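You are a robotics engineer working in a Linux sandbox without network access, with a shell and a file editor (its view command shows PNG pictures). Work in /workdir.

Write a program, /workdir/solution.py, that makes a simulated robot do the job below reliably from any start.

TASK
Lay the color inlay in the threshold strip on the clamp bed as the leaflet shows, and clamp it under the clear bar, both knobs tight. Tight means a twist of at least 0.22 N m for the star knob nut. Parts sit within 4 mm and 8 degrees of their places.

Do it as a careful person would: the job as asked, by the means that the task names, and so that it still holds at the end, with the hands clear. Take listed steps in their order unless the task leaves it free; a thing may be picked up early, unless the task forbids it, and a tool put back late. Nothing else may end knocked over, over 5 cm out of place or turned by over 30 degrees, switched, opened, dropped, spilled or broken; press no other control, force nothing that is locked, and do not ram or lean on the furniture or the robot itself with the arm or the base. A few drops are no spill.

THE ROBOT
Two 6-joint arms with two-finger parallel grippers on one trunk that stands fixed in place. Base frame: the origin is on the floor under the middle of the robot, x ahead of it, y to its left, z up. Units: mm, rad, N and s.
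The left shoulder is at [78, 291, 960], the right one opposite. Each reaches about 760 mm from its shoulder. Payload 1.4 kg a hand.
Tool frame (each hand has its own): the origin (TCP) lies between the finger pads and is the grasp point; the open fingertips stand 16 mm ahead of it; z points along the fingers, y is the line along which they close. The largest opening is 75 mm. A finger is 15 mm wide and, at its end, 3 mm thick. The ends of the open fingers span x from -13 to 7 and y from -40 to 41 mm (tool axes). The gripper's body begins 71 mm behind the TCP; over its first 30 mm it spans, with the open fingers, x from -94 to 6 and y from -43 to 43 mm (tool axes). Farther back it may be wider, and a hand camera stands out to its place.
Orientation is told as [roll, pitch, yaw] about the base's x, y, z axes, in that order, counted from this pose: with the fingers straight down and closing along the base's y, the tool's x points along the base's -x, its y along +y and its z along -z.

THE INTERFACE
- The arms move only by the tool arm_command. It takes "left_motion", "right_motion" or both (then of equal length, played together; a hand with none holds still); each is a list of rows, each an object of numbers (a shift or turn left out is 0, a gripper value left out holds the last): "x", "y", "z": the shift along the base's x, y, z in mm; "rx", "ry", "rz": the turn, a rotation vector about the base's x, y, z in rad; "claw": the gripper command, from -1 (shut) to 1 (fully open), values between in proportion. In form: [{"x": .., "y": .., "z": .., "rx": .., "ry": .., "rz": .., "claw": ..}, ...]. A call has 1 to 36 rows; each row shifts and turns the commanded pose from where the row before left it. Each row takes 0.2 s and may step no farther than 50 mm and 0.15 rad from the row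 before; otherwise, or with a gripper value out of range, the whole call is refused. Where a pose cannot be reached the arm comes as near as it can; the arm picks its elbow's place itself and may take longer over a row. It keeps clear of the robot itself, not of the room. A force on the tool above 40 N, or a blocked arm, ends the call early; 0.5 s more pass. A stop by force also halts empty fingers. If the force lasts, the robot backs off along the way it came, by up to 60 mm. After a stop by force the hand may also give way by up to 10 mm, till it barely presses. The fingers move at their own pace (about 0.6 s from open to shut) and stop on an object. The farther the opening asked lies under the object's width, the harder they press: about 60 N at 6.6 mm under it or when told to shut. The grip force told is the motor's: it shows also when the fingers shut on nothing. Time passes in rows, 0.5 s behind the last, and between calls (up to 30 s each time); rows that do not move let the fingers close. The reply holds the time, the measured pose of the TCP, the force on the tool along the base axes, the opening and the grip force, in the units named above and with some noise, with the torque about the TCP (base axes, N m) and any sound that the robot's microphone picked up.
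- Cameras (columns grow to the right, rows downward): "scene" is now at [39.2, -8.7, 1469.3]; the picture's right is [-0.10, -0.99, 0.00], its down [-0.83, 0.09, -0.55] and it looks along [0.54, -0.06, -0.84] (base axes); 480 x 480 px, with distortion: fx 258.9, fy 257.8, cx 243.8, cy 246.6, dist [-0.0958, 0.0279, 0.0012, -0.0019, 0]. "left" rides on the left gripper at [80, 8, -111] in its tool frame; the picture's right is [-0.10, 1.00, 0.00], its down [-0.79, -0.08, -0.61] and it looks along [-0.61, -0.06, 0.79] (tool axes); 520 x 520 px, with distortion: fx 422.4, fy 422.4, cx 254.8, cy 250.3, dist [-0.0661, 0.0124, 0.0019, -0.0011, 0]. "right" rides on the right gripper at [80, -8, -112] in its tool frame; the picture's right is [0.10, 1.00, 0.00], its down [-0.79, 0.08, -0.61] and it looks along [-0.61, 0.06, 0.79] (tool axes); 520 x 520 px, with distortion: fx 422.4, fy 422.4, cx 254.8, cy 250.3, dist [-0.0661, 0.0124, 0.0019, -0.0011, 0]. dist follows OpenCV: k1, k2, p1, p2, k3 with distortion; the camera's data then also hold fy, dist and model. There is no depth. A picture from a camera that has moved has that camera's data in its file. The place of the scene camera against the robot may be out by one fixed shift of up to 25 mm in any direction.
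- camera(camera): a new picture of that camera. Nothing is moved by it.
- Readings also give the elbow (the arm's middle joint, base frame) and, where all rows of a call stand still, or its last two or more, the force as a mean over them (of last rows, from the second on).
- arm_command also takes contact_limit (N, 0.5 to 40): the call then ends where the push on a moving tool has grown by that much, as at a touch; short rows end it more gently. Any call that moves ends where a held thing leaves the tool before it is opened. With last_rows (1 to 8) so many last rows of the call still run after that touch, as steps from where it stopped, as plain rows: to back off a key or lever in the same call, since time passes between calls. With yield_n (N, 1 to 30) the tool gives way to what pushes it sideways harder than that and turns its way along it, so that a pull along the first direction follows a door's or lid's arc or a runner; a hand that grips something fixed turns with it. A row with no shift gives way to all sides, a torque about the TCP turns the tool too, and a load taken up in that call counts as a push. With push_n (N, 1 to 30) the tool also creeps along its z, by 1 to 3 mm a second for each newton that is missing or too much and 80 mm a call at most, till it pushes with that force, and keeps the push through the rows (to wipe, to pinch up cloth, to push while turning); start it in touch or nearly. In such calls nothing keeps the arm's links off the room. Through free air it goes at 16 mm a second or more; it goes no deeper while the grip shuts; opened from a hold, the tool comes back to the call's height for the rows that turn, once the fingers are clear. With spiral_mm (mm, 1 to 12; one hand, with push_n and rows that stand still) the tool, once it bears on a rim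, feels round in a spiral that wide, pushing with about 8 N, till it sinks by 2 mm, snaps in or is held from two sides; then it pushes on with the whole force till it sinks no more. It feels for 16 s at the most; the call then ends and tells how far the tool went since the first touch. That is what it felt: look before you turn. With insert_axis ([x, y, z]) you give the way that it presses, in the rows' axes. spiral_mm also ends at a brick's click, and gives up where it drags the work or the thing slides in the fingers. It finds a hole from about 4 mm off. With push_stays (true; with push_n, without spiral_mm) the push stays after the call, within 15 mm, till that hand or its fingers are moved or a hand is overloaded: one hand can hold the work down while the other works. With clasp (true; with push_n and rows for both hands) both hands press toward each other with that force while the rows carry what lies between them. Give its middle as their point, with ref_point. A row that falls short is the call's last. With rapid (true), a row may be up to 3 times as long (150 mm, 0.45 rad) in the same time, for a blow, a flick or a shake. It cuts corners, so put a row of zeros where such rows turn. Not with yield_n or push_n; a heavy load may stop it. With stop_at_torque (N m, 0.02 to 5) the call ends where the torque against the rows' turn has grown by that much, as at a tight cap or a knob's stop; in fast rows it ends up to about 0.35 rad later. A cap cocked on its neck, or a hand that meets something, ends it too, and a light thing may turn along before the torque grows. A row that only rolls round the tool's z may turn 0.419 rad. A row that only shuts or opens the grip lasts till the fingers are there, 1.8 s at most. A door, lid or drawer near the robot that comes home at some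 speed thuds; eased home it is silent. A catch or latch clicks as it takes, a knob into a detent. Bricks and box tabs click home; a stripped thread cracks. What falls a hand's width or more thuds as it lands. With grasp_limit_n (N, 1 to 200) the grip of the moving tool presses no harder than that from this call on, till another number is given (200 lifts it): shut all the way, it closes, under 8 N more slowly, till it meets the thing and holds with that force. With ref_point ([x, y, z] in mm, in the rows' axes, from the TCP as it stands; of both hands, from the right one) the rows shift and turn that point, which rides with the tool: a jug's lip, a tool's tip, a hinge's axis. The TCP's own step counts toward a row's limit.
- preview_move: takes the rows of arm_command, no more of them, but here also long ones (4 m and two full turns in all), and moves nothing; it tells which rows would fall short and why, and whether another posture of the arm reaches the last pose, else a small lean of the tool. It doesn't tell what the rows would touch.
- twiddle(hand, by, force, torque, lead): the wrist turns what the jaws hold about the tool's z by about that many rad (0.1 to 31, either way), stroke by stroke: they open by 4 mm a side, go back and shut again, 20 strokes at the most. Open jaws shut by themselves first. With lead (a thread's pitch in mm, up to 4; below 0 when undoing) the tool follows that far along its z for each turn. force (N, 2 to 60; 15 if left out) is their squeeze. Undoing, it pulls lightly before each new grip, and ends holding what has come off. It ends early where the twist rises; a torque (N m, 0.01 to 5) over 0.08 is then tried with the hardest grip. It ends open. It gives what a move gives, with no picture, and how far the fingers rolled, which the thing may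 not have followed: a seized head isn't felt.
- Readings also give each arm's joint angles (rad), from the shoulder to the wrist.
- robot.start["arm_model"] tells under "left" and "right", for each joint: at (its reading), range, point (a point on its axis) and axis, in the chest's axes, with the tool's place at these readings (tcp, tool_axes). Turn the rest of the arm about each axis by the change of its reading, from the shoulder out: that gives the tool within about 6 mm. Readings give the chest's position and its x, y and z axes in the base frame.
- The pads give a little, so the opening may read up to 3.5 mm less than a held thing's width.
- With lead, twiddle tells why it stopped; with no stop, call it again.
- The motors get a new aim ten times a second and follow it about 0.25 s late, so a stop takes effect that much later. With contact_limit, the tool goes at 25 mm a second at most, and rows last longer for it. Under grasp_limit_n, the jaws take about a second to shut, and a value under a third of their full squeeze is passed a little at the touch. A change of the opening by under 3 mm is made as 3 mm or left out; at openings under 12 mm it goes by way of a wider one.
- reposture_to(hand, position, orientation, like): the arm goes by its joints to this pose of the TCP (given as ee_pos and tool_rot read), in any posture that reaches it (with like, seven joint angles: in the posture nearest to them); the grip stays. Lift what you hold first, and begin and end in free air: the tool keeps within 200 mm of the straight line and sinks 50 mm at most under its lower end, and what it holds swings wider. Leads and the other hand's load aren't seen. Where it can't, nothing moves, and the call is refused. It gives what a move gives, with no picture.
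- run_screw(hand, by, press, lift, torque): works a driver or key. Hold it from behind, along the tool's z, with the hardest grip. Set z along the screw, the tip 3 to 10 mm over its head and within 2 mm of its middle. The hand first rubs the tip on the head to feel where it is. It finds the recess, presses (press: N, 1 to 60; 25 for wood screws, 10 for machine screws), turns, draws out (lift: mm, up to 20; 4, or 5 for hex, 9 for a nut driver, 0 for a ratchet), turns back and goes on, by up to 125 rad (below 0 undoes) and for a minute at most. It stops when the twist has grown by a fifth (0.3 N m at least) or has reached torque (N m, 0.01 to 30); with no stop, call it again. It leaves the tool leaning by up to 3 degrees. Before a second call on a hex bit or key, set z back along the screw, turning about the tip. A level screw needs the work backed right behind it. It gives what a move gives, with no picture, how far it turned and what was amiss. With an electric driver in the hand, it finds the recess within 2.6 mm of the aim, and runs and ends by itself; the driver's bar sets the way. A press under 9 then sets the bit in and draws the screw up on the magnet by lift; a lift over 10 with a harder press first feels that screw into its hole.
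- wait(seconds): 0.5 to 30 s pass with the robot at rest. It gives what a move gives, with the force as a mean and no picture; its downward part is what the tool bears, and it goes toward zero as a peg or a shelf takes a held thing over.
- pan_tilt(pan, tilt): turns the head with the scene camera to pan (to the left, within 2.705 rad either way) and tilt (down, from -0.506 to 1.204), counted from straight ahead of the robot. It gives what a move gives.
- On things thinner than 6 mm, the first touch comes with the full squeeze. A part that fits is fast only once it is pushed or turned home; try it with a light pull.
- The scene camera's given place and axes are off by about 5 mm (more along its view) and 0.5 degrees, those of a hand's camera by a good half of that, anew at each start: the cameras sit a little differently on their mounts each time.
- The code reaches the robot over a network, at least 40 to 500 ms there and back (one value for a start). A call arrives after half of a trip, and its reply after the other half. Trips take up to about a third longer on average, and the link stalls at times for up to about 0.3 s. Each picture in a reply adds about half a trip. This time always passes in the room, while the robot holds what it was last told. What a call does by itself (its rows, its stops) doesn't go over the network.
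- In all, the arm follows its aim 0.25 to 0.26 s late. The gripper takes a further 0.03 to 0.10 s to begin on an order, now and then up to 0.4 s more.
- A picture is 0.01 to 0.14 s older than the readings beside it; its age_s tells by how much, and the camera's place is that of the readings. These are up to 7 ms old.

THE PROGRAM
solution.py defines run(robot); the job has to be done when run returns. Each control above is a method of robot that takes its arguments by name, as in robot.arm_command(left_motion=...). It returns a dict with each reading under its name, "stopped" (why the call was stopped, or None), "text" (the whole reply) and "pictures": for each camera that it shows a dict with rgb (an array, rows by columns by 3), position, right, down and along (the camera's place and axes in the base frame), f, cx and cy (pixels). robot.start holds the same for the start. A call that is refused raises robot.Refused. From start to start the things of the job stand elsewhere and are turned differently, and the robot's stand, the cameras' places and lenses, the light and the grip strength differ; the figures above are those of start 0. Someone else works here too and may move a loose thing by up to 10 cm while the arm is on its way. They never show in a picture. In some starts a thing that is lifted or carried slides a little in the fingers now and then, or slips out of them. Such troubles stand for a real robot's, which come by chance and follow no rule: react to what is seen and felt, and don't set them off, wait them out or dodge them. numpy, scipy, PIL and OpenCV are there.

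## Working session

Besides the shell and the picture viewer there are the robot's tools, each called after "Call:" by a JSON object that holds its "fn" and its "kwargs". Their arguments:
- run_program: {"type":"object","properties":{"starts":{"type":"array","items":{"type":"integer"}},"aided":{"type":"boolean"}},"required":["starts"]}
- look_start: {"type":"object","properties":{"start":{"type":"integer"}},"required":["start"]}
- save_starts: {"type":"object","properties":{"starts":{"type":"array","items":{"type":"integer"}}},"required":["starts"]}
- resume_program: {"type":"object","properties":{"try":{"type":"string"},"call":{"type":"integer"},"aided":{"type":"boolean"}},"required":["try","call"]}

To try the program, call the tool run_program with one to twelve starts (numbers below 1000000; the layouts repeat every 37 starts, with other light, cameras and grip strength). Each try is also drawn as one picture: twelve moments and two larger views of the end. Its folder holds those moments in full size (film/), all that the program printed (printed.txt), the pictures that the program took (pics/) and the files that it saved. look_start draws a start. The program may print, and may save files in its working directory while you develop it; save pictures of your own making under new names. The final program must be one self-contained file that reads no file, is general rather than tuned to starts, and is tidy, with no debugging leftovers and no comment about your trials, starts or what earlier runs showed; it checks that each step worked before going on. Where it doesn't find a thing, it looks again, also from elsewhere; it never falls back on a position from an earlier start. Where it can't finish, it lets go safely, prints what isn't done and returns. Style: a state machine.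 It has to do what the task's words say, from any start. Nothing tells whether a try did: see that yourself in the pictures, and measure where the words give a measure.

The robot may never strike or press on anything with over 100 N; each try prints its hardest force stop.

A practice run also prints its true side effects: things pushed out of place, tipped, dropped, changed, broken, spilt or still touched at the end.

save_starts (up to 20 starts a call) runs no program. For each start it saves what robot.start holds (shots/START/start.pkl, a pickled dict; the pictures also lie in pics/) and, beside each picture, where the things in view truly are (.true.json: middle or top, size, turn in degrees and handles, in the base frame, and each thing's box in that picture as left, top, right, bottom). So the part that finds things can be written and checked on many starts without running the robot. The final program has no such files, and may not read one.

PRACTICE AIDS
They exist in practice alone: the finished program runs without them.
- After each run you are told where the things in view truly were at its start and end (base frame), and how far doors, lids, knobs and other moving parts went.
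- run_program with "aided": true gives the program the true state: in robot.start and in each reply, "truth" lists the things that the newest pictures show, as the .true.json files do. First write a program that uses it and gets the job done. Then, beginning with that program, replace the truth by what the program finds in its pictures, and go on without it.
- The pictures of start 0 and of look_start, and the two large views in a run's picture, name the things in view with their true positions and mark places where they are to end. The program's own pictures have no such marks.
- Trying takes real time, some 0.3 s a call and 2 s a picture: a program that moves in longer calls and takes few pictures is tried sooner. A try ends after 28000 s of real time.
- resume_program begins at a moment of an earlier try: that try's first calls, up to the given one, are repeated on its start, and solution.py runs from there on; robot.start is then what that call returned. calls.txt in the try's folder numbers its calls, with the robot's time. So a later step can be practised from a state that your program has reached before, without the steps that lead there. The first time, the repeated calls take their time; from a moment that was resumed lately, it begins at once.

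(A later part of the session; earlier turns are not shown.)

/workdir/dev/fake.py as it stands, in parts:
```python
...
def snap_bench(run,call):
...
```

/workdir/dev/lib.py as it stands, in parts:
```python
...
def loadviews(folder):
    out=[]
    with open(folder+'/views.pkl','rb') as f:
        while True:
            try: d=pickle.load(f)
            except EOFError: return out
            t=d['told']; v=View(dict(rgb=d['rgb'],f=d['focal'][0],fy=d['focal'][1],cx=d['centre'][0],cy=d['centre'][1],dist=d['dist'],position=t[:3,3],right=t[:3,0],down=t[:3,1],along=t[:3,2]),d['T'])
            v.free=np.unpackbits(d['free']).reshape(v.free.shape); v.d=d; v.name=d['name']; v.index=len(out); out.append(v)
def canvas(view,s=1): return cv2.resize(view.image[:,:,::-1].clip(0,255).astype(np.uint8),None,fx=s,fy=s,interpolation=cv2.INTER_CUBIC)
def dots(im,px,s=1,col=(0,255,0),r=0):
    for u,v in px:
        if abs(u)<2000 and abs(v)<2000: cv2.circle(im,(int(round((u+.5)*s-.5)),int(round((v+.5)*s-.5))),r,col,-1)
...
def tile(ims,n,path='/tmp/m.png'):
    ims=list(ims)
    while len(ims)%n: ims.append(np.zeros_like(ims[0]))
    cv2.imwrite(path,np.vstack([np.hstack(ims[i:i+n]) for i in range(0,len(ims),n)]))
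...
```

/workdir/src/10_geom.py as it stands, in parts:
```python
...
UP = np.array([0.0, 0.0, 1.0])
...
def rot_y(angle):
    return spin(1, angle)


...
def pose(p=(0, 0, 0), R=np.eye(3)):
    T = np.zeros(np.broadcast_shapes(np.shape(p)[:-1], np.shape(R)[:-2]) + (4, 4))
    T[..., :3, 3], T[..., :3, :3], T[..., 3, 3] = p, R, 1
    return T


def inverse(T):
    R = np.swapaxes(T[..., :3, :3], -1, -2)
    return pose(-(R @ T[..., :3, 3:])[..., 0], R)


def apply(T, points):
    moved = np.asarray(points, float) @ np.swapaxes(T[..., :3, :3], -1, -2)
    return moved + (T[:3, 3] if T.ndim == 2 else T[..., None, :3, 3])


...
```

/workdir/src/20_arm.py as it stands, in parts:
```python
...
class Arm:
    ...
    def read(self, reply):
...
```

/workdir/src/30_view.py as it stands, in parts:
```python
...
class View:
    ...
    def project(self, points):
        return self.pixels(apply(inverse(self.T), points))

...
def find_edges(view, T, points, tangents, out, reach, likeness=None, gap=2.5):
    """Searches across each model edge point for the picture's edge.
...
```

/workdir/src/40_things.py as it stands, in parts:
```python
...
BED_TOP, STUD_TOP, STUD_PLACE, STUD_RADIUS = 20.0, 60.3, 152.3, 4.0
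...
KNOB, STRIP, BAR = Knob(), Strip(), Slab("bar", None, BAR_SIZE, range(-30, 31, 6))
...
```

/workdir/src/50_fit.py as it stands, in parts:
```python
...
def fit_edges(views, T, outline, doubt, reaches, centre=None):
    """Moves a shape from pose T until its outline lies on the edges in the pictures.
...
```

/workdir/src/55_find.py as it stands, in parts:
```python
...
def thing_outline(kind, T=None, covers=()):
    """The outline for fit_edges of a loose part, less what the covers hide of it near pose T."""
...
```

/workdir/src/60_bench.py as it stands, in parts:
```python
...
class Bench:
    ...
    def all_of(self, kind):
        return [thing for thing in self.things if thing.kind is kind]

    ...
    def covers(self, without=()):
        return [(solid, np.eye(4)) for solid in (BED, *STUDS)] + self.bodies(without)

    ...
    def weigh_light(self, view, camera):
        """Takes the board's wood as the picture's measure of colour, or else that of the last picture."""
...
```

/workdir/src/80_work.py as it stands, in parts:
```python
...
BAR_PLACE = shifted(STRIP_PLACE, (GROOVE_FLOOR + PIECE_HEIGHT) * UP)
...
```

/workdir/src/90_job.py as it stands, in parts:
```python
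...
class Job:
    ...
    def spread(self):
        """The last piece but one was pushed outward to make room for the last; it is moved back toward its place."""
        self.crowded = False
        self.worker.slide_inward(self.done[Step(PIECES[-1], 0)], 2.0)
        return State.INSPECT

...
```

```bash
cd /workdir && cat src/55_find.py | sed -n 150,321p; cat src/30_view.py | sed -n 55,123p
```

```text
    """The best resting pose of a small part near a pixel: its worth, the share of its outline found, the pose."""
    patch, point = Patch(view, kind, pixel), view.on_level([pixel], 6)[0]
    best = (-math.inf, 0.0, None)
    for rests, yaws in (([0], np.arange(0, kind.period, 0.1)), (range(1, len(kind.rests)), degrees(0, 352.5, 7.5))):
        T, rest = lyings(kind, point, rests, yaws, degrees(14, 46, 4))
        T = patch.aimed(T, rest, np.zeros((len(T), 2)))
        misses = unrest(kind, T)
        likely = misses < max(4.5, misses.min() + 1)
        T, rest = T[likely], rest[likely]
        worth = patch.scores(T, SHIFTS)[0]
        T = patch.aimed(T, rest, SHIFTS[worth.argmax(axis=1)])
        worth = worth.max(axis=1) - np.maximum(unrest(kind, T) - 0.5, 0)
        for _ in range(4):
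            k = worth.argmax()
            worth[(T[:, :3, :3] * T[k, :3, :3]).sum(axis=(1, 2)) > 2.9] -= 1.0
            worth[k] = -math.inf
            fitted = fit_edges([view], T[k], thing_outline(kind), resting_doubt(kind, T[k]), (3, 2, 2)).T
            value, share = (float(a[0, 0]) for a in patch.scores(fitted[None], np.zeros((1, 2), int)))
            value -= max(unrest(kind, fitted) - 0.5, 0) + 1.5 * (rest[k] > 0)
            if kind is KNOB and abs(fitted[2, 2]) > 0.7:
                end = view.project(apply(fitted, lathe([(6, KNOB_HEIGHT * (fitted[2, 2] > 0))])))
                value -= 6 * abs(kind.likeness(view.sample(end[None]), view.wood).mean() - (fitted[2, 2] > 0))
            best = max(best, (value, share, fitted), key=lambda found: found[0])
        if best[1] > 0.8 and off_board(point) < -10:
            break
    return best


class Relief:
    """The heights of the bed, of what is laid on it and of the board round it, on a grid of millimetres."""

    LOW, SIZE = np.array([-130, -250]), (260, 500)

    def __init__(self, bodies):
        self.heights = np.zeros(self.SIZE, np.float32)
        for corners in sorted((apply(T, solid.corners) + solid.fillet * UP for solid, T in bodies), key=lambda c: c[:, 2].max()):
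            outline = cv2.convexHull(np.int32(16 * (corners[:, :2] - self.LOW)[:, ::-1]))
            cv2.fillConvexPoly(self.heights, outline, float(corners[:, 2].max()), shift=4)
        self.heights = cv2.erode(self.heights, np.ones((3, 3)))

    def above(self, points):
        cells = np.clip(np.rint(points[..., :2] - self.LOW).astype(int), 0, np.subtract(self.SIZE, 1))
        return points[..., 2] - self.heights[cells[..., 0], cells[..., 1]]

    def landed(self, points, T, eye):
        """The poses moved along the sight from the eye, to where the points first touch."""
        sight = unit(T[:, :3, 3] - eye)
        T = shifted(T, sight * (75 - T[:, 2:3, 3]) / sight[:, 2:])
        cloud, way = apply(T, points), np.zeros((len(T), 1))
        for _ in range(40):
            way += np.clip(self.above(cloud + (way * sight)[:, None]).min(axis=1, keepdims=True), -0.5, 2.5)
        return shifted(T, way * sight)


def match_perched(view, kind, pixel, relief, covers):
    """Like match, for a small part that lies on the bed or leans on it."""
    patch, eye, fits = Patch(view, kind, pixel), view.T[:3, 3], []
    tips = np.radians([(0, 0, 0), *(tip * np.array(axis) for tip in (-40, -25, -10, 10, 25, 40) for axis in ((1, 0, 0), (0, 1, 0)))])
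    for rests in ([0], range(1, len(kind.rests))):
        rest, yaw, tip = grid(rests, degrees(0, 352.5, 7.5), range(len(tips)))
        T = pose(30 * UP, rot_exp(tips[tip]) @ rot_z(yaw) @ kind.rests[rest])
        T = relief.landed(kind.surface, patch.aimed(T, rest, np.zeros((len(T), 2))), eye)
        worth = patch.scores(T, SHIFTS)[0]
        T = relief.landed(kind.surface, patch.aimed(T, rest, SHIFTS[worth.argmax(axis=1)]), eye)
        for k in np.argsort(-worth.max(axis=1))[:8]:
            fitted = T[k]
            for _ in range(2):
                fitted = fit_edges([view], fitted, thing_outline(kind, fitted, covers), spread(3, 3, 0.5, 0.04, 0.04, 0.1), (3, 2, 2)).T
                fitted = relief.landed(kind.rim, fitted[None], eye)[0]
            value, share = (float(a[0, 0]) for a in patch.scores(fitted[None], np.zeros((1, 2), int)))
            fits.append((value - 1.5 * (rest[k] > 0) - 0.1 * fitted[2, :] @ (*kind.middle, 1) + 3, share, fitted))
    return max(fits, key=lambda found: found[0])


def seeds(view):
    """Even patches of the parts' colours, of about a part's size: pairs of colour and middle pixel."""
    smooth = hues(cv2.GaussianBlur(view.image, (0, 0), 1.0)) - view.wood
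    names = list(HUES)
    label = np.argmin([(((smooth - HUES[name]) * HUE_WEIGHTS) ** 2).sum(-1) for name in names], axis=0)
    even = np.linalg.norm(np.gradient(smooth[..., 2]), axis=0) < 0.06
    masks = [(piece.colour, (label == names.index(piece.colour)) & even) for piece in PIECES]
    dark = (label == names.index("black")).astype(np.uint8) & view.free
    hollows = np.zeros_like(dark)
    for contour in cv2.findContours(cv2.morphologyEx(dark, cv2.MORPH_OPEN, np.ones((2, 2), np.uint8)),
                                    cv2.RETR_EXTERNAL, cv2.CHAIN_APPROX_SIMPLE)[0]:
        if len(contour) > 8 and np.ptp(contour, axis=0).max() < 150:
            cv2.fillConvexPoly(hollows, cv2.convexHull(contour), 1)
    found = []
    for colour, mask in masks + [("black", hollows > dark)]:
        mask = cv2.morphologyEx(mask.astype(np.uint8) & view.free, cv2.MORPH_OPEN, np.ones((4, 4), np.uint8))
        _, _, stats, middles = cv2.connectedComponentsWithStats(mask, connectivity=4)
        for (_, _, width, height, area), pixel in zip(stats[1:], middles[1:]):
            point = view.on_level([pixel], 6)[0]
            size = np.linalg.norm(point - view.T[:3, 3]) / view.focal[0]
            inside = np.all(point[:2] > ROOM_LOW) and np.all(point[:2] < ROOM_HIGH)
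            if inside and size < 1.25 and area * size ** 2 > 70 and max(width, height) * size < 70:
                found.append((-area, colour, pixel))
    return [(colour, pixel) for _, colour, pixel in sorted(found, key=lambda seed: seed[0])]


def slab_map(views, kind):
    """A map of the bench from above: above zero where the long part's colour shows, below where it does not."""
    xs, ys = (np.arange(low, high, MAP_CELL) for low, high in zip(ROOM_LOW, ROOM_HIGH))
    cells = np.stack(np.meshgrid(xs, ys, 6.0, indexing="ij"), axis=-1)[:, :, 0]
    votes, weights = 0, 1e-3
    for view in views:
        pixels = view.project(cells)
        colours = view.sample(pixels, cv2.blur(view.image, (3, 3)))
        if kind is BAR:
            shows = abs(view.tint(colours) - 0.135) < 0.09
        else:
            hue = hues(colours) - view.wood
            shows = (np.linalg.norm((hue - HUES["white"])[..., :2], axis=-1) < 0.15) & (hue[..., 2] > 0.06)
            shows &= cells[..., 0] < BOARD_HIGH[0] + 60
        weight = view.is_free(pixels) * (400 / np.linalg.norm(cells - view.T[:3, 3], axis=-1)) ** 4
        votes, weights = votes + weight * (2.0 * shows - 1), weights + weight
    return (votes / weights).astype(np.float32)


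def match_slab(views, kind, covers):
    """The resting pose of a long part that shows whole in the pictures taken together, or None."""
    chart, best = slab_map(views, kind), (0.0, None, None)
    sizes = [np.rint(np.add(kind.size[1::-1], rim) / MAP_CELL / 2).astype(int) * 2 + 1 for rim in (-8, 2, 20)]
    for yaw in degrees(0, 177.5, 2.5):
        kernels = [np.zeros((129, 129), np.float32) for _ in sizes]
        for kernel, size in zip(kernels, sizes):
            corners = cv2.boxPoints(((64, 64), tuple(map(float, size - 1)), -math.degrees(yaw)))
            cv2.fillConvexPoly(kernel, np.int32(16 * corners), 1.0, shift=4)
        ring = kernels[2] - kernels[1]
        score = cv2.filter2D(chart, -1, kernels[0] / kernels[0].sum() - ring / ring.sum(), borderType=cv2.BORDER_CONSTANT)
        if score.max() > best[0]:
            best = (score.max(), yaw, ROOM_LOW + MAP_CELL * np.array(np.unravel_index(score.argmax(), score.shape)))
    log("slab", kind.name, best[0], best[1], best[2])  #dbg
    if best[0] < 0.9:
        return None
    return refit_slab(views, kind, pose([*best[2], 0], rot_z(best[1])), covers, 12, 0.4)


def refit_slab(views, kind, T, covers, reach, least_share):
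    """Fits a long part near T in each way that it may rest there; None if it does not show there."""
    best = (least_share, None)
    for way in range(3):
        fitted = T
        for reaches in (narrowing(reach), (3, 2, 2)):
            poses = lyings(kind, apply(fitted, kind.middle), [0], [heading(fitted)], degrees(3, 45, 0.5))[0]
            poses = poses[np.where(poses[:, 2, 2] < 0.9995, 2, poses[:, 2, 3] < -1) == way]
            if len(poses) == 0 or unrest(kind, poses).min() > 7:
                break
            fitted = poses[unrest(kind, poses).argmin()]
            fit = fit_edges(views, fitted, thing_outline(kind, fitted, covers), resting_doubt(kind, fitted, 6), reaches)
            fitted = fit.T
        else:
            log("  way", way, fit.share, fit.count, float(unrest(kind, fitted)), fitted[:3, 3], np.degrees(tilt(fitted)))  #dbg
            if fit.count > 30:
                best = max(best, (fit.share - 0.03 * unrest(kind, fitted), fitted), key=lambda found: found[0])
    if best[0] < 0.8 and clearance(T, kind.surface, [(BED_SIDES, np.eye(4))]) < 30:
        doubt = in_axes(T[:3, :3], spread(10, 6, 0.7, 0.1, 0.004, 0.03))
        fit = best_fit(views, kind, [T, *propped(kind, T, views[-1])], doubt, covers, reach)
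        log("  propped", fit.share, fit.count, fit.T[:3, 3], np.degrees(tilt(fit.T)))  #dbg
        if fit.count > 30:
            best = max(best, (fit.share - 0.15, fit.T), key=lambda found: found[0])
    return best[1]


def propped(kind, T, view):
    """Poses of a long part that show much like T, with an end or a side up on the bed or on the inlay."""
    pixels = view.project(apply(T, kind.middle + np.outer((1, -1), (kind.size[0] / 2, 0, 0))))
    ways = [(levels, 0) for levels in itertools.product((0, BED_TOP, 2 * BED_TOP), repeat=2) if any(levels)]
    for levels, roll in ways + [((BED_TOP / 2.3,) * 2, roll) for roll in (0.65, -0.65)]:
        a, b = view.on_level(pixels, np.add(levels, kind.middle[2]))
        x, y, z = unit(a - b)
        yield pose((a + b) / 2, rot_z(math.atan2(y, x)) @ rot_y(-math.asin(z)) @ rot_x(roll)) @ pose(-kind.middle)
        u, v = np.moveaxis(np.rint(pixels).astype(int), -1, 0)
        inside = (u >= border) & (v >= border) & (u < self.size[0] - border) & (v < self.size[1] - border)
        return inside & (self.free[v * inside, u * inside] > 0)

    def sample(self, pixels, image=None):
        at = np.asarray(pixels, np.float32)
        image = self.image if image is None else image
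        return cv2.remap(image, at[..., 0], at[..., 1], cv2.INTER_LINEAR, borderMode=cv2.BORDER_REPLICATE)


def edge_points(solid, eye, creases=False, grazing=0.0):
    """The outline of a solid as seen from eye: points, tangents and outward directions.

    A face that is turned to the eye by less than grazing mirrors what is round it, and counts as hidden.
    """
    sight = unit(solid.points - eye)
    least, most = np.sort([-(face * sight).sum(1) for face in (solid.face_a, solid.face_b)], axis=0)
    keep = (most > grazing) & ((least <= grazing) | creases & (least > 0.15))
    out = unit(np.cross(solid.tangents, sight))
    out *= np.where((out * (solid.face_a + solid.face_b)).sum(1) < 0, -1, 1)[:, None]
    points = solid.points + solid.fillet * out
    return points[keep], solid.tangents[keep], out[keep]


def find_edges(view, T, points, tangents, out, reach, likeness=None, gap=2.5):
    """Searches across each model edge point for the picture's edge.

    Returns the points that were in sight, the lines found (in the camera's frame, scaled so that
    line . point / depth is a distance in pixels) and the strength of each edge.
    """
    M = inverse(view.T) @ T
    at = view.pixels(apply(M, points))
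    along = unit(view.pixels(apply(M, points + 0.2 * tangents)) - at)
    across = along[:, ::-1] * [1, -1]
    across *= np.where((across * (view.pixels(apply(M, points + 0.2 * out)) - at)).sum(1) < 0, -1, 1)[:, None]
    seen = view.is_free(at) & (apply(M, points)[:, 2] > 20)
    if not seen.any():
        return np.zeros((0, 3)), np.zeros((0, 3)), np.zeros(0)
    points, at, along, across = points[seen], at[seen], along[seen], across[seen]
    pad = int(2 * gap)
    steps = np.arange(-int(2 * reach) - pad, int(2 * reach) + pad + 1) / 2
    probes = at[:, None] + steps[:, None] * across[:, None]
    profile = sum(view.sample(probes + k * along[:, None]) for k in (-1.5, -0.5, 0.5, 1.5)) / 4
    n = len(steps)
    slope = np.linalg.norm(profile[:, pad + 2:n - pad + 2] - profile[:, pad - 2:n - pad - 2], axis=2)
    score = np.minimum(slope, 40 + 0.15 * slope) * view.is_free(probes[:, pad:-pad], 2)
    if likeness is not None:
        score = score * likeness(profile[:, :-2 * pad], profile[:, 2 * pad:])
    score[:, 1:-1] *= (slope[:, 1:-1] >= slope[:, :-2]) & (slope[:, 1:-1] >= slope[:, 2:])
    steps = steps[pad:-pad]
    best = 1 + np.argmax((score * np.exp(-0.5 * (steps / reach) ** 2))[:, 1:-1], axis=1)
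    rows = np.arange(len(best))
    before, peak, after = (slope[rows, best + k] for k in (-1, 0, 1))
    fine = np.clip(0.25 * (before - after) / np.minimum(before - 2 * peak + after, -1e-6), -0.25, 0.25)
    found = at + (steps[best] + fine)[:, None] * across
    lines = np.cross(view.rays(found), view.rays(found + along))
    lines *= view.focal[0] / np.linalg.norm(lines[:, :2], axis=1, keepdims=True)
    return points, lines, score[rows, best]


def edge_errors(M, points, lines):
    """Pixel distances of model points from their lines, and the derivatives by nudged(M, x)."""
    arm = points @ M[:3, :3].T
    local = arm + M[:3, 3]
    errors = (lines * local).sum(1) / local[:, 2]
    slope = (lines - errors[:, None] * UP) / local[:, 2:]
    return errors, np.c_[slope, np.cross(arm, slope)]
```

```bash
cd /workdir && cat src/55_find.py | sed -n 1,148p; sed -n 1,54p src/30_view.py; cat dev/fake.py
```

```text
# ----------------------------------------------------------------- finding loose parts

BOARD_LOW, BOARD_HIGH = np.array([-175.0, -400.0]), np.array([135.0, 400.0])
ROOM_LOW, ROOM_HIGH = np.array([-225.0, -540.0]), np.array([245.0, 540.0])
BARE_WOOD = np.array([(x, y, 0) for x in range(-170, 131, 10) for y in range(-395, 396, 10) if abs(x) > 65 or abs(y) > 190])
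TURNS = degrees(0, 337.5, 22.5)
SHIFTS = np.array([(u, v) for u in range(-14, 15) for v in range(-14, 15) if (u + v) % 2 == 0 and math.hypot(u, v) < 14.5])
MAP_CELL = 3.0


def off_board(points):
    """How far points lie outside the board's outline, below zero inside."""
    return np.maximum(BOARD_LOW - points[..., :2], points[..., :2] - BOARD_HIGH).max(axis=-1)


def nearest_edge(point):
    """The way out over the edge of the board that is nearest to the point."""
    k = np.argmax(np.r_[BOARD_LOW - point[:2], point[:2] - BOARD_HIGH])
    return np.eye(3)[k % 2] * (1 if k > 1 else -1)


def unrest(kind, T):
    """By how many mm a pose fails to be one of rest on the board, on the table or leaning from one to the other."""
    cloud = apply(T, kind.rim)
    outside, z = off_board(cloud), cloud[..., 2]
    to_board = np.where(z < 0, np.maximum(outside, z), np.hypot(np.maximum(outside, 0), z)).min(axis=-1)
    to_table = z.min(axis=-1) - TABLE
    level = (T[..., None, 2, :3] * kind.rests[:, 2]).sum(-1).max(axis=-1) > 0.9995
    overhang = np.maximum(off_board(T[..., :3, 3] + T[..., :3, :3] @ kind.middle), 0)
    lying = np.minimum(np.hypot(to_board, overhang), np.hypot(to_table, np.minimum(to_board, 0)))
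    return np.where(level, lying, np.hypot(to_board, to_table))


def lyings(kind, point, rests, yaws, tips):
    """Poses in which the kind might rest with its middle over the point."""
    outside = off_board(point)
    near = kind.radius + 12
    ways = [(0, 0.0)] * int(outside < near) + [(0, TABLE)] * int(outside > -near)
    ways += [(tip, TABLE) for tip in tips if abs(outside) < near]
    rest, yaw, way = grid(rests, yaws, range(len(ways)))
    tip, level = np.array(ways)[way].T
    R = rot_exp(np.outer(tip, np.cross(UP, nearest_edge(point)))) @ rot_z(yaw) @ kind.rests[rest]
    p = point - R @ kind.middle
    p[:, 2] = level - (R[:, 2] @ kind.corners.T).min(axis=1)
    return pose(p, R), rest


class Patch:
    """Part of a picture at about a pixel a mm, with a map of the edges that face each way."""

    HALF = 50

    def __init__(self, view, kind, pixel):
        self.view, self.kind, self.pixel = view, kind, pixel
        self.ray = unit(view.T[:3, :3] @ view.rays([pixel])[0])
        self.scale = view.focal[0] / np.linalg.norm(view.on_level([pixel], 6)[0] - view.T[:3, 3])
        steps = np.arange(-self.HALF, self.HALF + 1.0)
        at = pixel + self.scale * np.stack(np.meshgrid(steps, steps), axis=-1)
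        colours = view.sample(at, cv2.GaussianBlur(view.image, (0, 0), 0.6 * self.scale))
        self.free = view.is_free(at)
        self.like = kind.likeness(colours, view.wood).astype(np.float32)
        down, right = np.gradient(hues(colours) * (2, 2, 1), axis=(0, 1))
        self.maps = []
        for c, s in zip(np.cos(TURNS), np.sin(TURNS)):
            across, along = (np.linalg.norm(a * right + b * down, axis=-1) for a, b in ((c, s), (-s, c)))
            inside = np.roll(self.like, (round(2.6 * s), round(2.6 * c)), axis=(0, 1))
            edge = across - 0.7 * along
            edge = np.clip(1.35 * edge / np.maximum(cv2.dilate(edge, np.ones((3, 3))), 0.13), 0, 1)
            self.maps.append(np.where(self.free, edge * inside, 0.45))
        self.maps = np.array(self.maps, np.float32)

    def aimed(self, T, rest, shifts):
        """The poses slid level so that their crowns show at the shifts from the patch's centre."""
        crown = apply(T, self.kind.crowns[rest][:, None])[:, 0]
        return shifted(T, self.view.on_level(self.pixel + self.scale * shifts, crown[:, 2]) - crown)

    def scores(self, T, shifts):
        """For each pose and shift: the worth of the outline that is found, and its share of the whole."""
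        points, tangents, a, b, lengths = (np.vstack([getattr(solid, name) for solid in self.kind.edged])
                                           for name in ("points", "tangents", "face_a", "face_b", "lengths"))
        sight, up = -self.ray @ T[:, :3, :3], T[:, 2, :3]
        seen_a, seen_b = sight @ a.T > 0.1, sight @ b.T > 0.1
        at, ahead, out = ((self.view.project(apply(T, p)) - self.pixel) / self.scale
                          for p in (points, points + tangents, points + a + b))
        along = ahead - at
        weight = (seen_a | seen_b) * np.linalg.norm(along, axis=-1) * lengths[:, 0] / 4
        weight *= np.where(np.minimum(up @ a.T, up @ b.T) < -0.7, 0.4, 1)
        weight *= np.where(seen_a & seen_b, np.clip(abs(up @ (a - b).T), 0.3, 1) ** 2, 1)
        if self.kind is KNOB:
            hub_end = (self.view.project(T[:, None, :3, 3]) - self.pixel) / self.scale
            weight *= (np.linalg.norm(at - hub_end, axis=-1) > HUB_RADIUS + 5) | (sight[:, 2:] > 0)
        across = along[..., ::-1] * (1, -1)
        across *= np.sign((across * (out - at)).sum(-1, keepdims=True))
        turn = np.rint(np.arctan2(across[..., 1], across[..., 0]) / TURNS[1]).astype(int) % len(TURNS)
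        size, room = 2 * self.HALF + 1, self.HALF - abs(shifts).max()
        u, v = np.moveaxis(np.clip(np.rint(at), -room, room).astype(int) + self.HALF, -1, 0)
        cells = ((turn * size + v) * size + u)[..., None] + shifts @ (1, size)
        found = (weight[:, None].astype(np.float32) @ self.maps.ravel()[cells])[:, 0]
        whole = weight.sum(axis=1, keepdims=True)
        return found - 0.45 * whole, found / (whole + 1e-6)


def thing_outline(kind, T=None, covers=()):
    """The outline for fit_edges of a loose part, less what the covers hide of it near pose T."""

    def outline(view, eye, reach):
        def alike(inside, outside):
            return kind.likeness(inside, view.wood)

        def tinted(inside, outside):
            return logistic(60 * (view.tint(inside) - view.tint(outside) - 0.03))

        for solid in kind.edged:
            points, tangents, out = edge_points(solid, eye, kind not in (BAR, KNOB) and reach < 5, 0.25 * (kind in PIECES))
            keep = unhidden(points, eye, [(s, np.eye(4)) for s in kind.solids if s is not solid], 0.0, 1.0)
            keep &= unhidden(points, eye, [(s, inverse(T) @ place) for s, place in covers], 1.5, 3.5)
            yield points[keep], tangents[keep], out[keep], alike if kind.colour else tinted

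    return outline


def best_fit(views, kind, starts, doubt, covers, reach):
    """Fits a thing from each starting pose, searching near and far, and keeps the fit that finds most of its outline."""
    fits = [fit_edges(views, T, thing_outline(kind, T, covers), doubt, reaches)
            for T in starts for reaches in ((3, 2, 2), narrowing(reach))]
    return max(fits, key=lambda fit: fit.count * fit.share)


def unhidden(points, eye, covers, margin, lift):
    """Which points eye can see past the covers, once they are lifted a little toward it."""
    keep = np.ones(len(points), bool)
    lifted = points + lift * unit(eye - points)
    for solid, T in covers:
        back = inverse(T)
        keep &= ~solid.hides(apply(back, eye), apply(back, lifted), margin)
    return keep


def resting_doubt(kind, T, reach=3.0):
    """How far off a resting pose may be: little in height and tilt unless it leans."""
    tips = np.full(2, 0.003)
    if (kind.rests[:, 2] @ T[2, :3]).max() < 0.9995:
        tips = 0.5 / kind.radius + 0.025 * abs(np.cross(UP, nearest_edge(T[:3, 3]))[:2])
    return spread(reach, reach, 0.3 + 10 * tips.max(), *tips, reach / kind.radius)


# ----------------------------------------------------------------- pictures

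TINT = np.array([-0.837, -0.546, 0.0])


def hues(colour):
    """Red and blue against green, and the brightness of green, all as logarithms."""
    logs = np.log(colour + 4)
    return np.stack([logs[..., 0] - logs[..., 1], logs[..., 2] - logs[..., 1], logs[..., 1]], axis=-1)


class View:
    """One picture, with the pose of its camera and the pixels that the hand leaves free."""

    def __init__(self, picture, T=None):
        self.image = picture["rgb"].astype(np.float32)
        self.size = self.image.shape[1::-1]
        self.focal = np.array([picture["f"], picture.get("fy", picture["f"])], float)
        self.centre = np.array([picture["cx"], picture["cy"]], float)
        self.dist = np.array(picture.get("dist", np.zeros(5)), float)
        u, _, vt = np.linalg.svd(np.array([picture["right"], picture["down"], picture["along"]], float).T)
        self.told = pose(picture["position"], u @ vt)
        self.T = self.told if T is None else T
        self.free = np.ones(self.image.shape[:2], np.uint8)
        self.wood, self.untinted, self.glare = None, 0.0, 255.0

    def tint(self, colours):
        """The green that the clear bar adds to both wood and table; where red is overexposed, it is feigned."""
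        return (hues(colours) @ TINT - self.untinted) * (colours[..., 0] < self.glare)

    def pixels(self, local):
        """Pixels of points in the camera's frame; those out of sight land far outside."""
        depth = np.maximum(local[..., 2], 1e-3)
        x, y = np.clip(local[..., 0] / depth, -1.6, 1.6), np.clip(local[..., 1] / depth, -1.6, 1.6)
        k1, k2, p1, p2, k3 = self.dist
        r2 = x * x + y * y
        k = 1 + r2 * (k1 + r2 * (k2 + r2 * k3))
        bent = [x * k + 2 * p1 * x * y + p2 * (r2 + 2 * x * x), y * k + p1 * (r2 + 2 * y * y) + 2 * p2 * x * y]
        return np.stack(bent, axis=-1) * self.focal + self.centre

    def project(self, points):
        return self.pixels(apply(inverse(self.T), points))

    def rays(self, pixels):
        """Sight lines in the camera's frame, scaled to a depth of one."""
        K = np.array([[self.focal[0], 0, self.centre[0]], [0, self.focal[1], self.centre[1]], [0, 0, 1]])
        flat = cv2.undistortPoints(np.array(pixels, float).reshape(-1, 1, 2), K, self.dist).reshape(-1, 2)
        return np.c_[flat, np.ones(len(flat))]

    def on_level(self, pixels, z):
        d = self.rays(pixels) @ self.T[:3, :3].T
        return self.T[:3, 3] + d * ((z - self.T[2, 3]) / np.minimum(d[:, 2], -1e-3))[:, None]

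    def is_free(self, pixels, border=4):
exec(open('/workdir/dev/lib.py').read())
QUIET[0]=True
_v=loadviews('/workdir/runs/009_start0'); MOUNTS={x.name:x.d['mount'] for x in _v[1:]}
KN={'star':KNOB,'grooved':STRIP,'clear':BAR,**{p.colour:p for p in PIECES}}
def fake_bench(s):
    class R: start=pickle.load(open(f'/workdir/shots/{s}/start.pkl','rb'))
    b=Bench(R)
    for a in b.arms: a.mount=MOUNTS[a.name]; a.model=Calibration(a.side,inverse(pose([*BEDS[s],752])))
    for t in truth(s):
        n=t['name'].split()[0]
        if n not in KN: continue
        k=KN[n]; th=[x for x in b.all_of(k) if x.T is None][0]
        yaw=np.radians(t['yaw']+(180 if n in('brown','green','black') else 0))
        if t['tilt']<60: T,_=lyings(k,t['p']*[1,1,0],[0],[yaw],degrees(3,46,1))
        else: T,_=lyings(k,t['p']*[1,1,0],range(1,len(k.rests)),yaw+degrees(-30,30,3),[])
        sc=np.array([abs(np.degrees(tilt(x))-t['tilt'])+abs(apply(x,k.middle)[2]-t['p'][2]) for x in T])
        th.T=T[sc.argmin()]
    return b
def desc(T):
    y=T[:3,1]; yaw=np.arctan2(-y[0],y[1]); roll=np.arcsin(y[2]); z=(rot_z(yaw)@rot_x(roll)).T@T[:3,2]
    return 'y%d l%d r%d'%tuple(np.rint(np.degrees([yaw,np.arctan2(-z[0],-z[2]),roll])))
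def snap_bench(run,call):
    s=int(run.split('start')[1]); b=fake_bench(s%37)
    with open(f'/workdir/runs/{run}/snaps.pkl','rb') as f:
        while True:
            n,d=pickle.load(f)
            if n==call: break
    b.bed_redness,b.light=d["red"],d.get("light") or {k:(w,w@TINT-0.02,240.) for k,w in d["wood"].items()}
    for t,x in zip(b.things,d["things"]): t.__dict__.update(x)
    for a,x in zip(b.arms,d["arms"]):
        a.model.__dict__.update(x["model"]); a.lag.__dict__.update(x["lag"]); a.__dict__.update(x["own"]); a.held=None if x["held"] is None else b.things[x["held"]]
    return b
```

```bash
cd /workdir && cat > /tmp/a.py <<'E'
exec(open('/workdir/dev/lib.py').read())
ims=[]
for run,idx,pt in (('037_start13',[99,117,119],(0,152,52)),('037_start14',[103,107,117],(0,152,50)),('037_start14',[106,116],(0,-152,50)),('037_start0',[132,136],(0,152,52)),('037_start0',[135],(0,-152,52))):
    V=loadviews('runs/'+run)
    for i in idx:
        v=V[i]; u,w=np.int32(v.project(np.array(pt,float)))
        im=cv2.copyMakeBorder(canvas(v),100,100,100,100,0)[w+100-65:w+100+65,u+100-65:u+100+65]
        im=cv2.resize(im,None,fx=3,fy=3,interpolation=cv2.INTER_CUBIC)[::-1,::-1].copy()
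        cv2.putText(im,f'{run[9:]}:{i}',(5,20),0,.6,(255,0,0),2); ims.append(im)
tile(ims,4)
E
python3 /tmp/a.py
```

```text
(no output)
```

View /tmp/m.png

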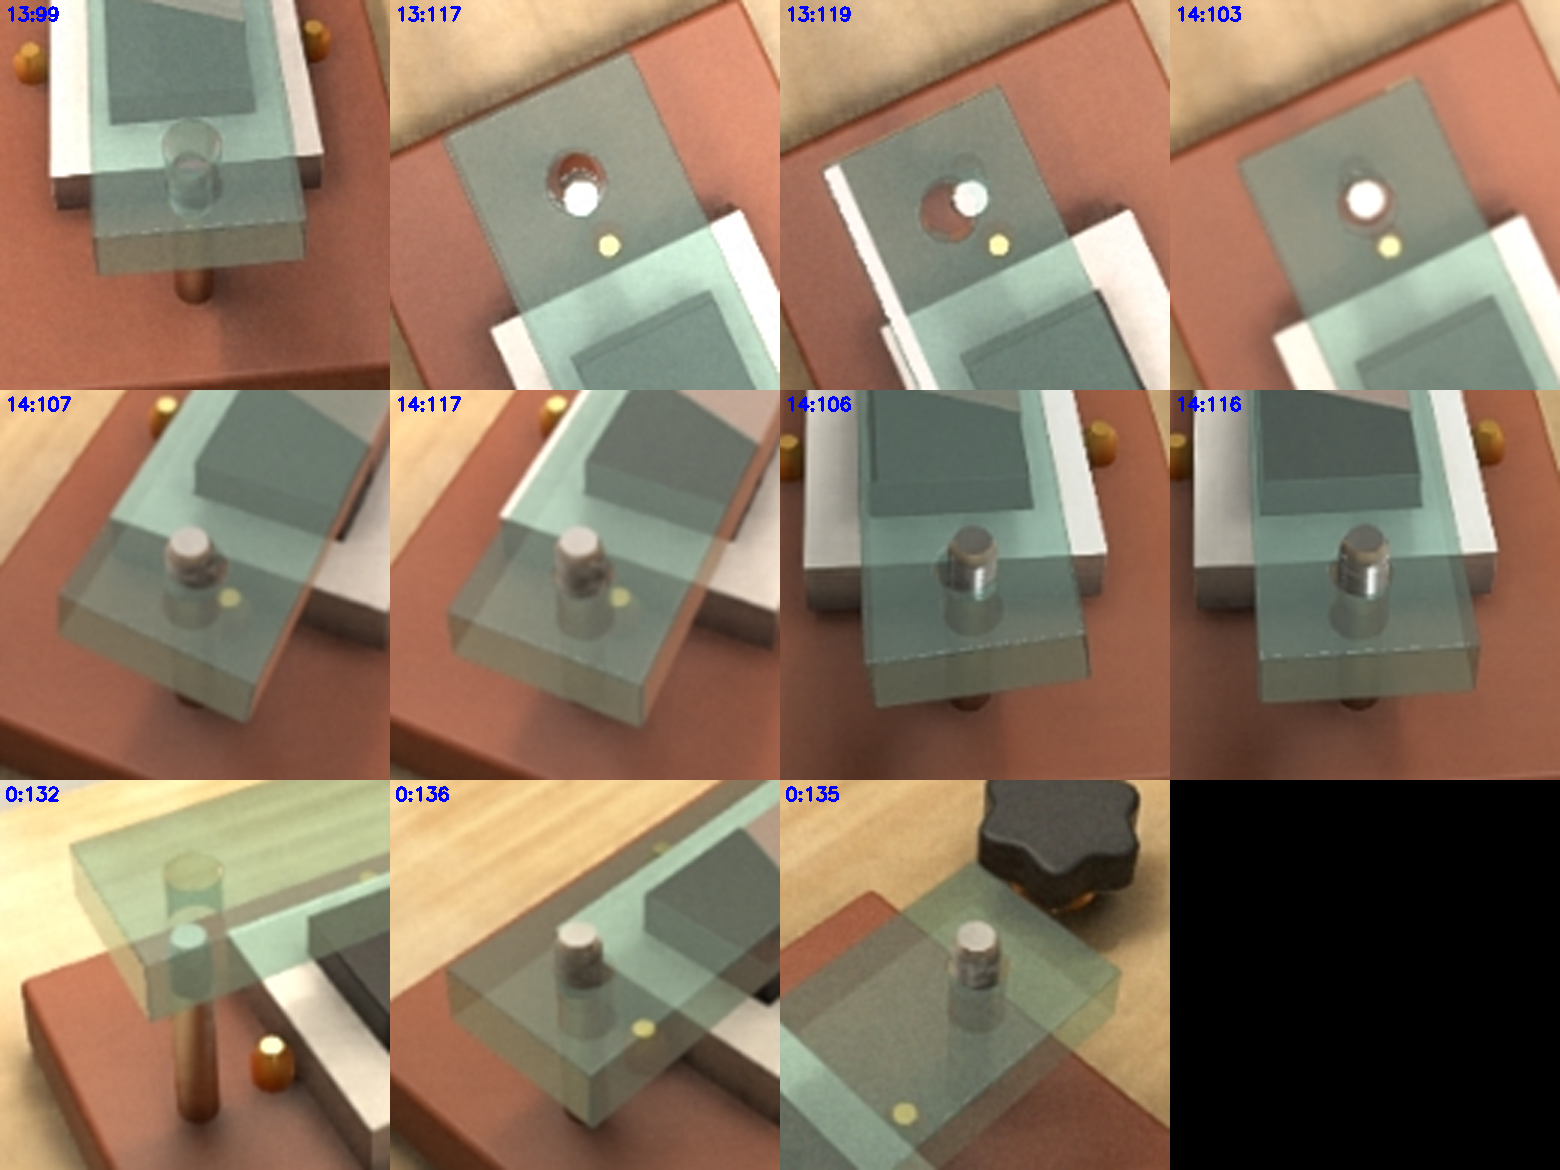

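```bash
cd /workdir && cat > /tmp/a.py <<'E'
exec(open('/workdir/dev/fake.py').read())
QUIET[0]=False
ims=[]
for run,call,idx in (('037_start0',725,[135,136]),('037_start14',515,[106,107]),('037_start14',556,[116,117])):
    V=loadviews('runs/'+run); b=snap_bench(run,call); bar=b.all_of(BAR)[0]
    vs=[V[i] for i in idx]
    for v in vs: b.weigh_light(v,v.name)
    ends=np.outer((1,-1),(STUD_PLACE,0,0))
    for a,c in ((0,0),(6,6),(6,19)):
        T=BAR_PLACE @ pose((a + c) / 2 * UP, rot_y((c - a) / (2 * STUD_PLACE)))
        for d in (spread(2, 2, 2, 0.015, 0.01, 0.01),spread(1,1,0.3,0.003,0.001,0.005)):
            f=fit_edges(vs,T,thing_outline(BAR,T,b.covers([bar])),d,(3,2,2))
            print(run,a,c,round(f.share,2),f.count,(apply(f.T,ends)-apply(BAR_PLACE,ends)).ravel())
    for v in vs:
        im=canvas(v,1); 
        eye=apply(inverse(BAR_PLACE),v.T[:3,3])
        for p,t,o,l in thing_outline(BAR,BAR_PLACE,b.covers([bar]))(v,eye,3):
            pp,lines,st=find_edges(v,BAR_PLACE,p,t,o,3,l)
            px=v.project(apply(BAR_PLACE,pp)); dots(im,px[st>6],1,(0,255,0),1); dots(im,px[st<=6],1,(0,0,255),1)
        ims.append(im[:380][::-1,::-1].copy())
tile(ims,3)
E
python3 /tmp/a.py
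```

```text
037_start0 0 0 0.54 142 [-0.2 -1.1 -0.2 -0.  -1.1 -0.6]
037_start0 0 0 0.54 141 [-0.4 -0.9  0.1 -0.3 -0.9 -0.1]
037_start0 6 6 0.06 16 [ 1.1 -0.3  6.9  0.5 -0.3  6.7]
037_start0 6 6 0.07 19 [1.  0.1 6.1 1.  0.1 6. ]
037_start0 6 19 0.52 131 [ 0.6 -0.5 10.1 -2.9 -0.5 15.7]
037_start0 6 19 0.35 87 [ 1.7  0.2  6.4 -1.5 -0.1 18.6]
037_start14 0 0 0.87 305 [-0.9 -0.5  3.4 -0.7 -0.5  3.5]
037_start14 0 0 0.73 261 [-0.7 -0.6  0.4  0.4 -0.6  0.6]
037_start14 6 6 0.85 299 [-1.  -0.2  3.9 -1.  -0.2  4. ]
037_start14 6 6 0.82 283 [-1.1  0.6  5.6 -1.5  0.6  5.4]
037_start14 6 19 0.5 166 [-1.   0.   2.9 -1.2 -0.3 17.3]
037_start14 6 19 0.4 133 [-1.   0.   5.8 -1.4 -0.2 18.9]
037_start14 0 0 0.75 258 [-0.6 -0.3  0.3 -0.5 -0.3 -0.6]
037_start14 0 0 0.78 270 [-0.5 -0.  -0.  -0.6 -0.  -0.1]
037_start14 6 6 0.72 251 [-0.8 -1.2  1.9 -0.8 -1.2  5. ]
037_start14 6 6 0.64 223 [-1.1  0.1  5.5 -1.7  0.1  5.8]
037_start14 6 19 0.38 129 [-0.7 -0.3  3.9 -0.7 -0.6 15.8]
037_start14 6 19 0.31 105 [-0.6  0.1  6.  -1.  -0.2 18.8]
```

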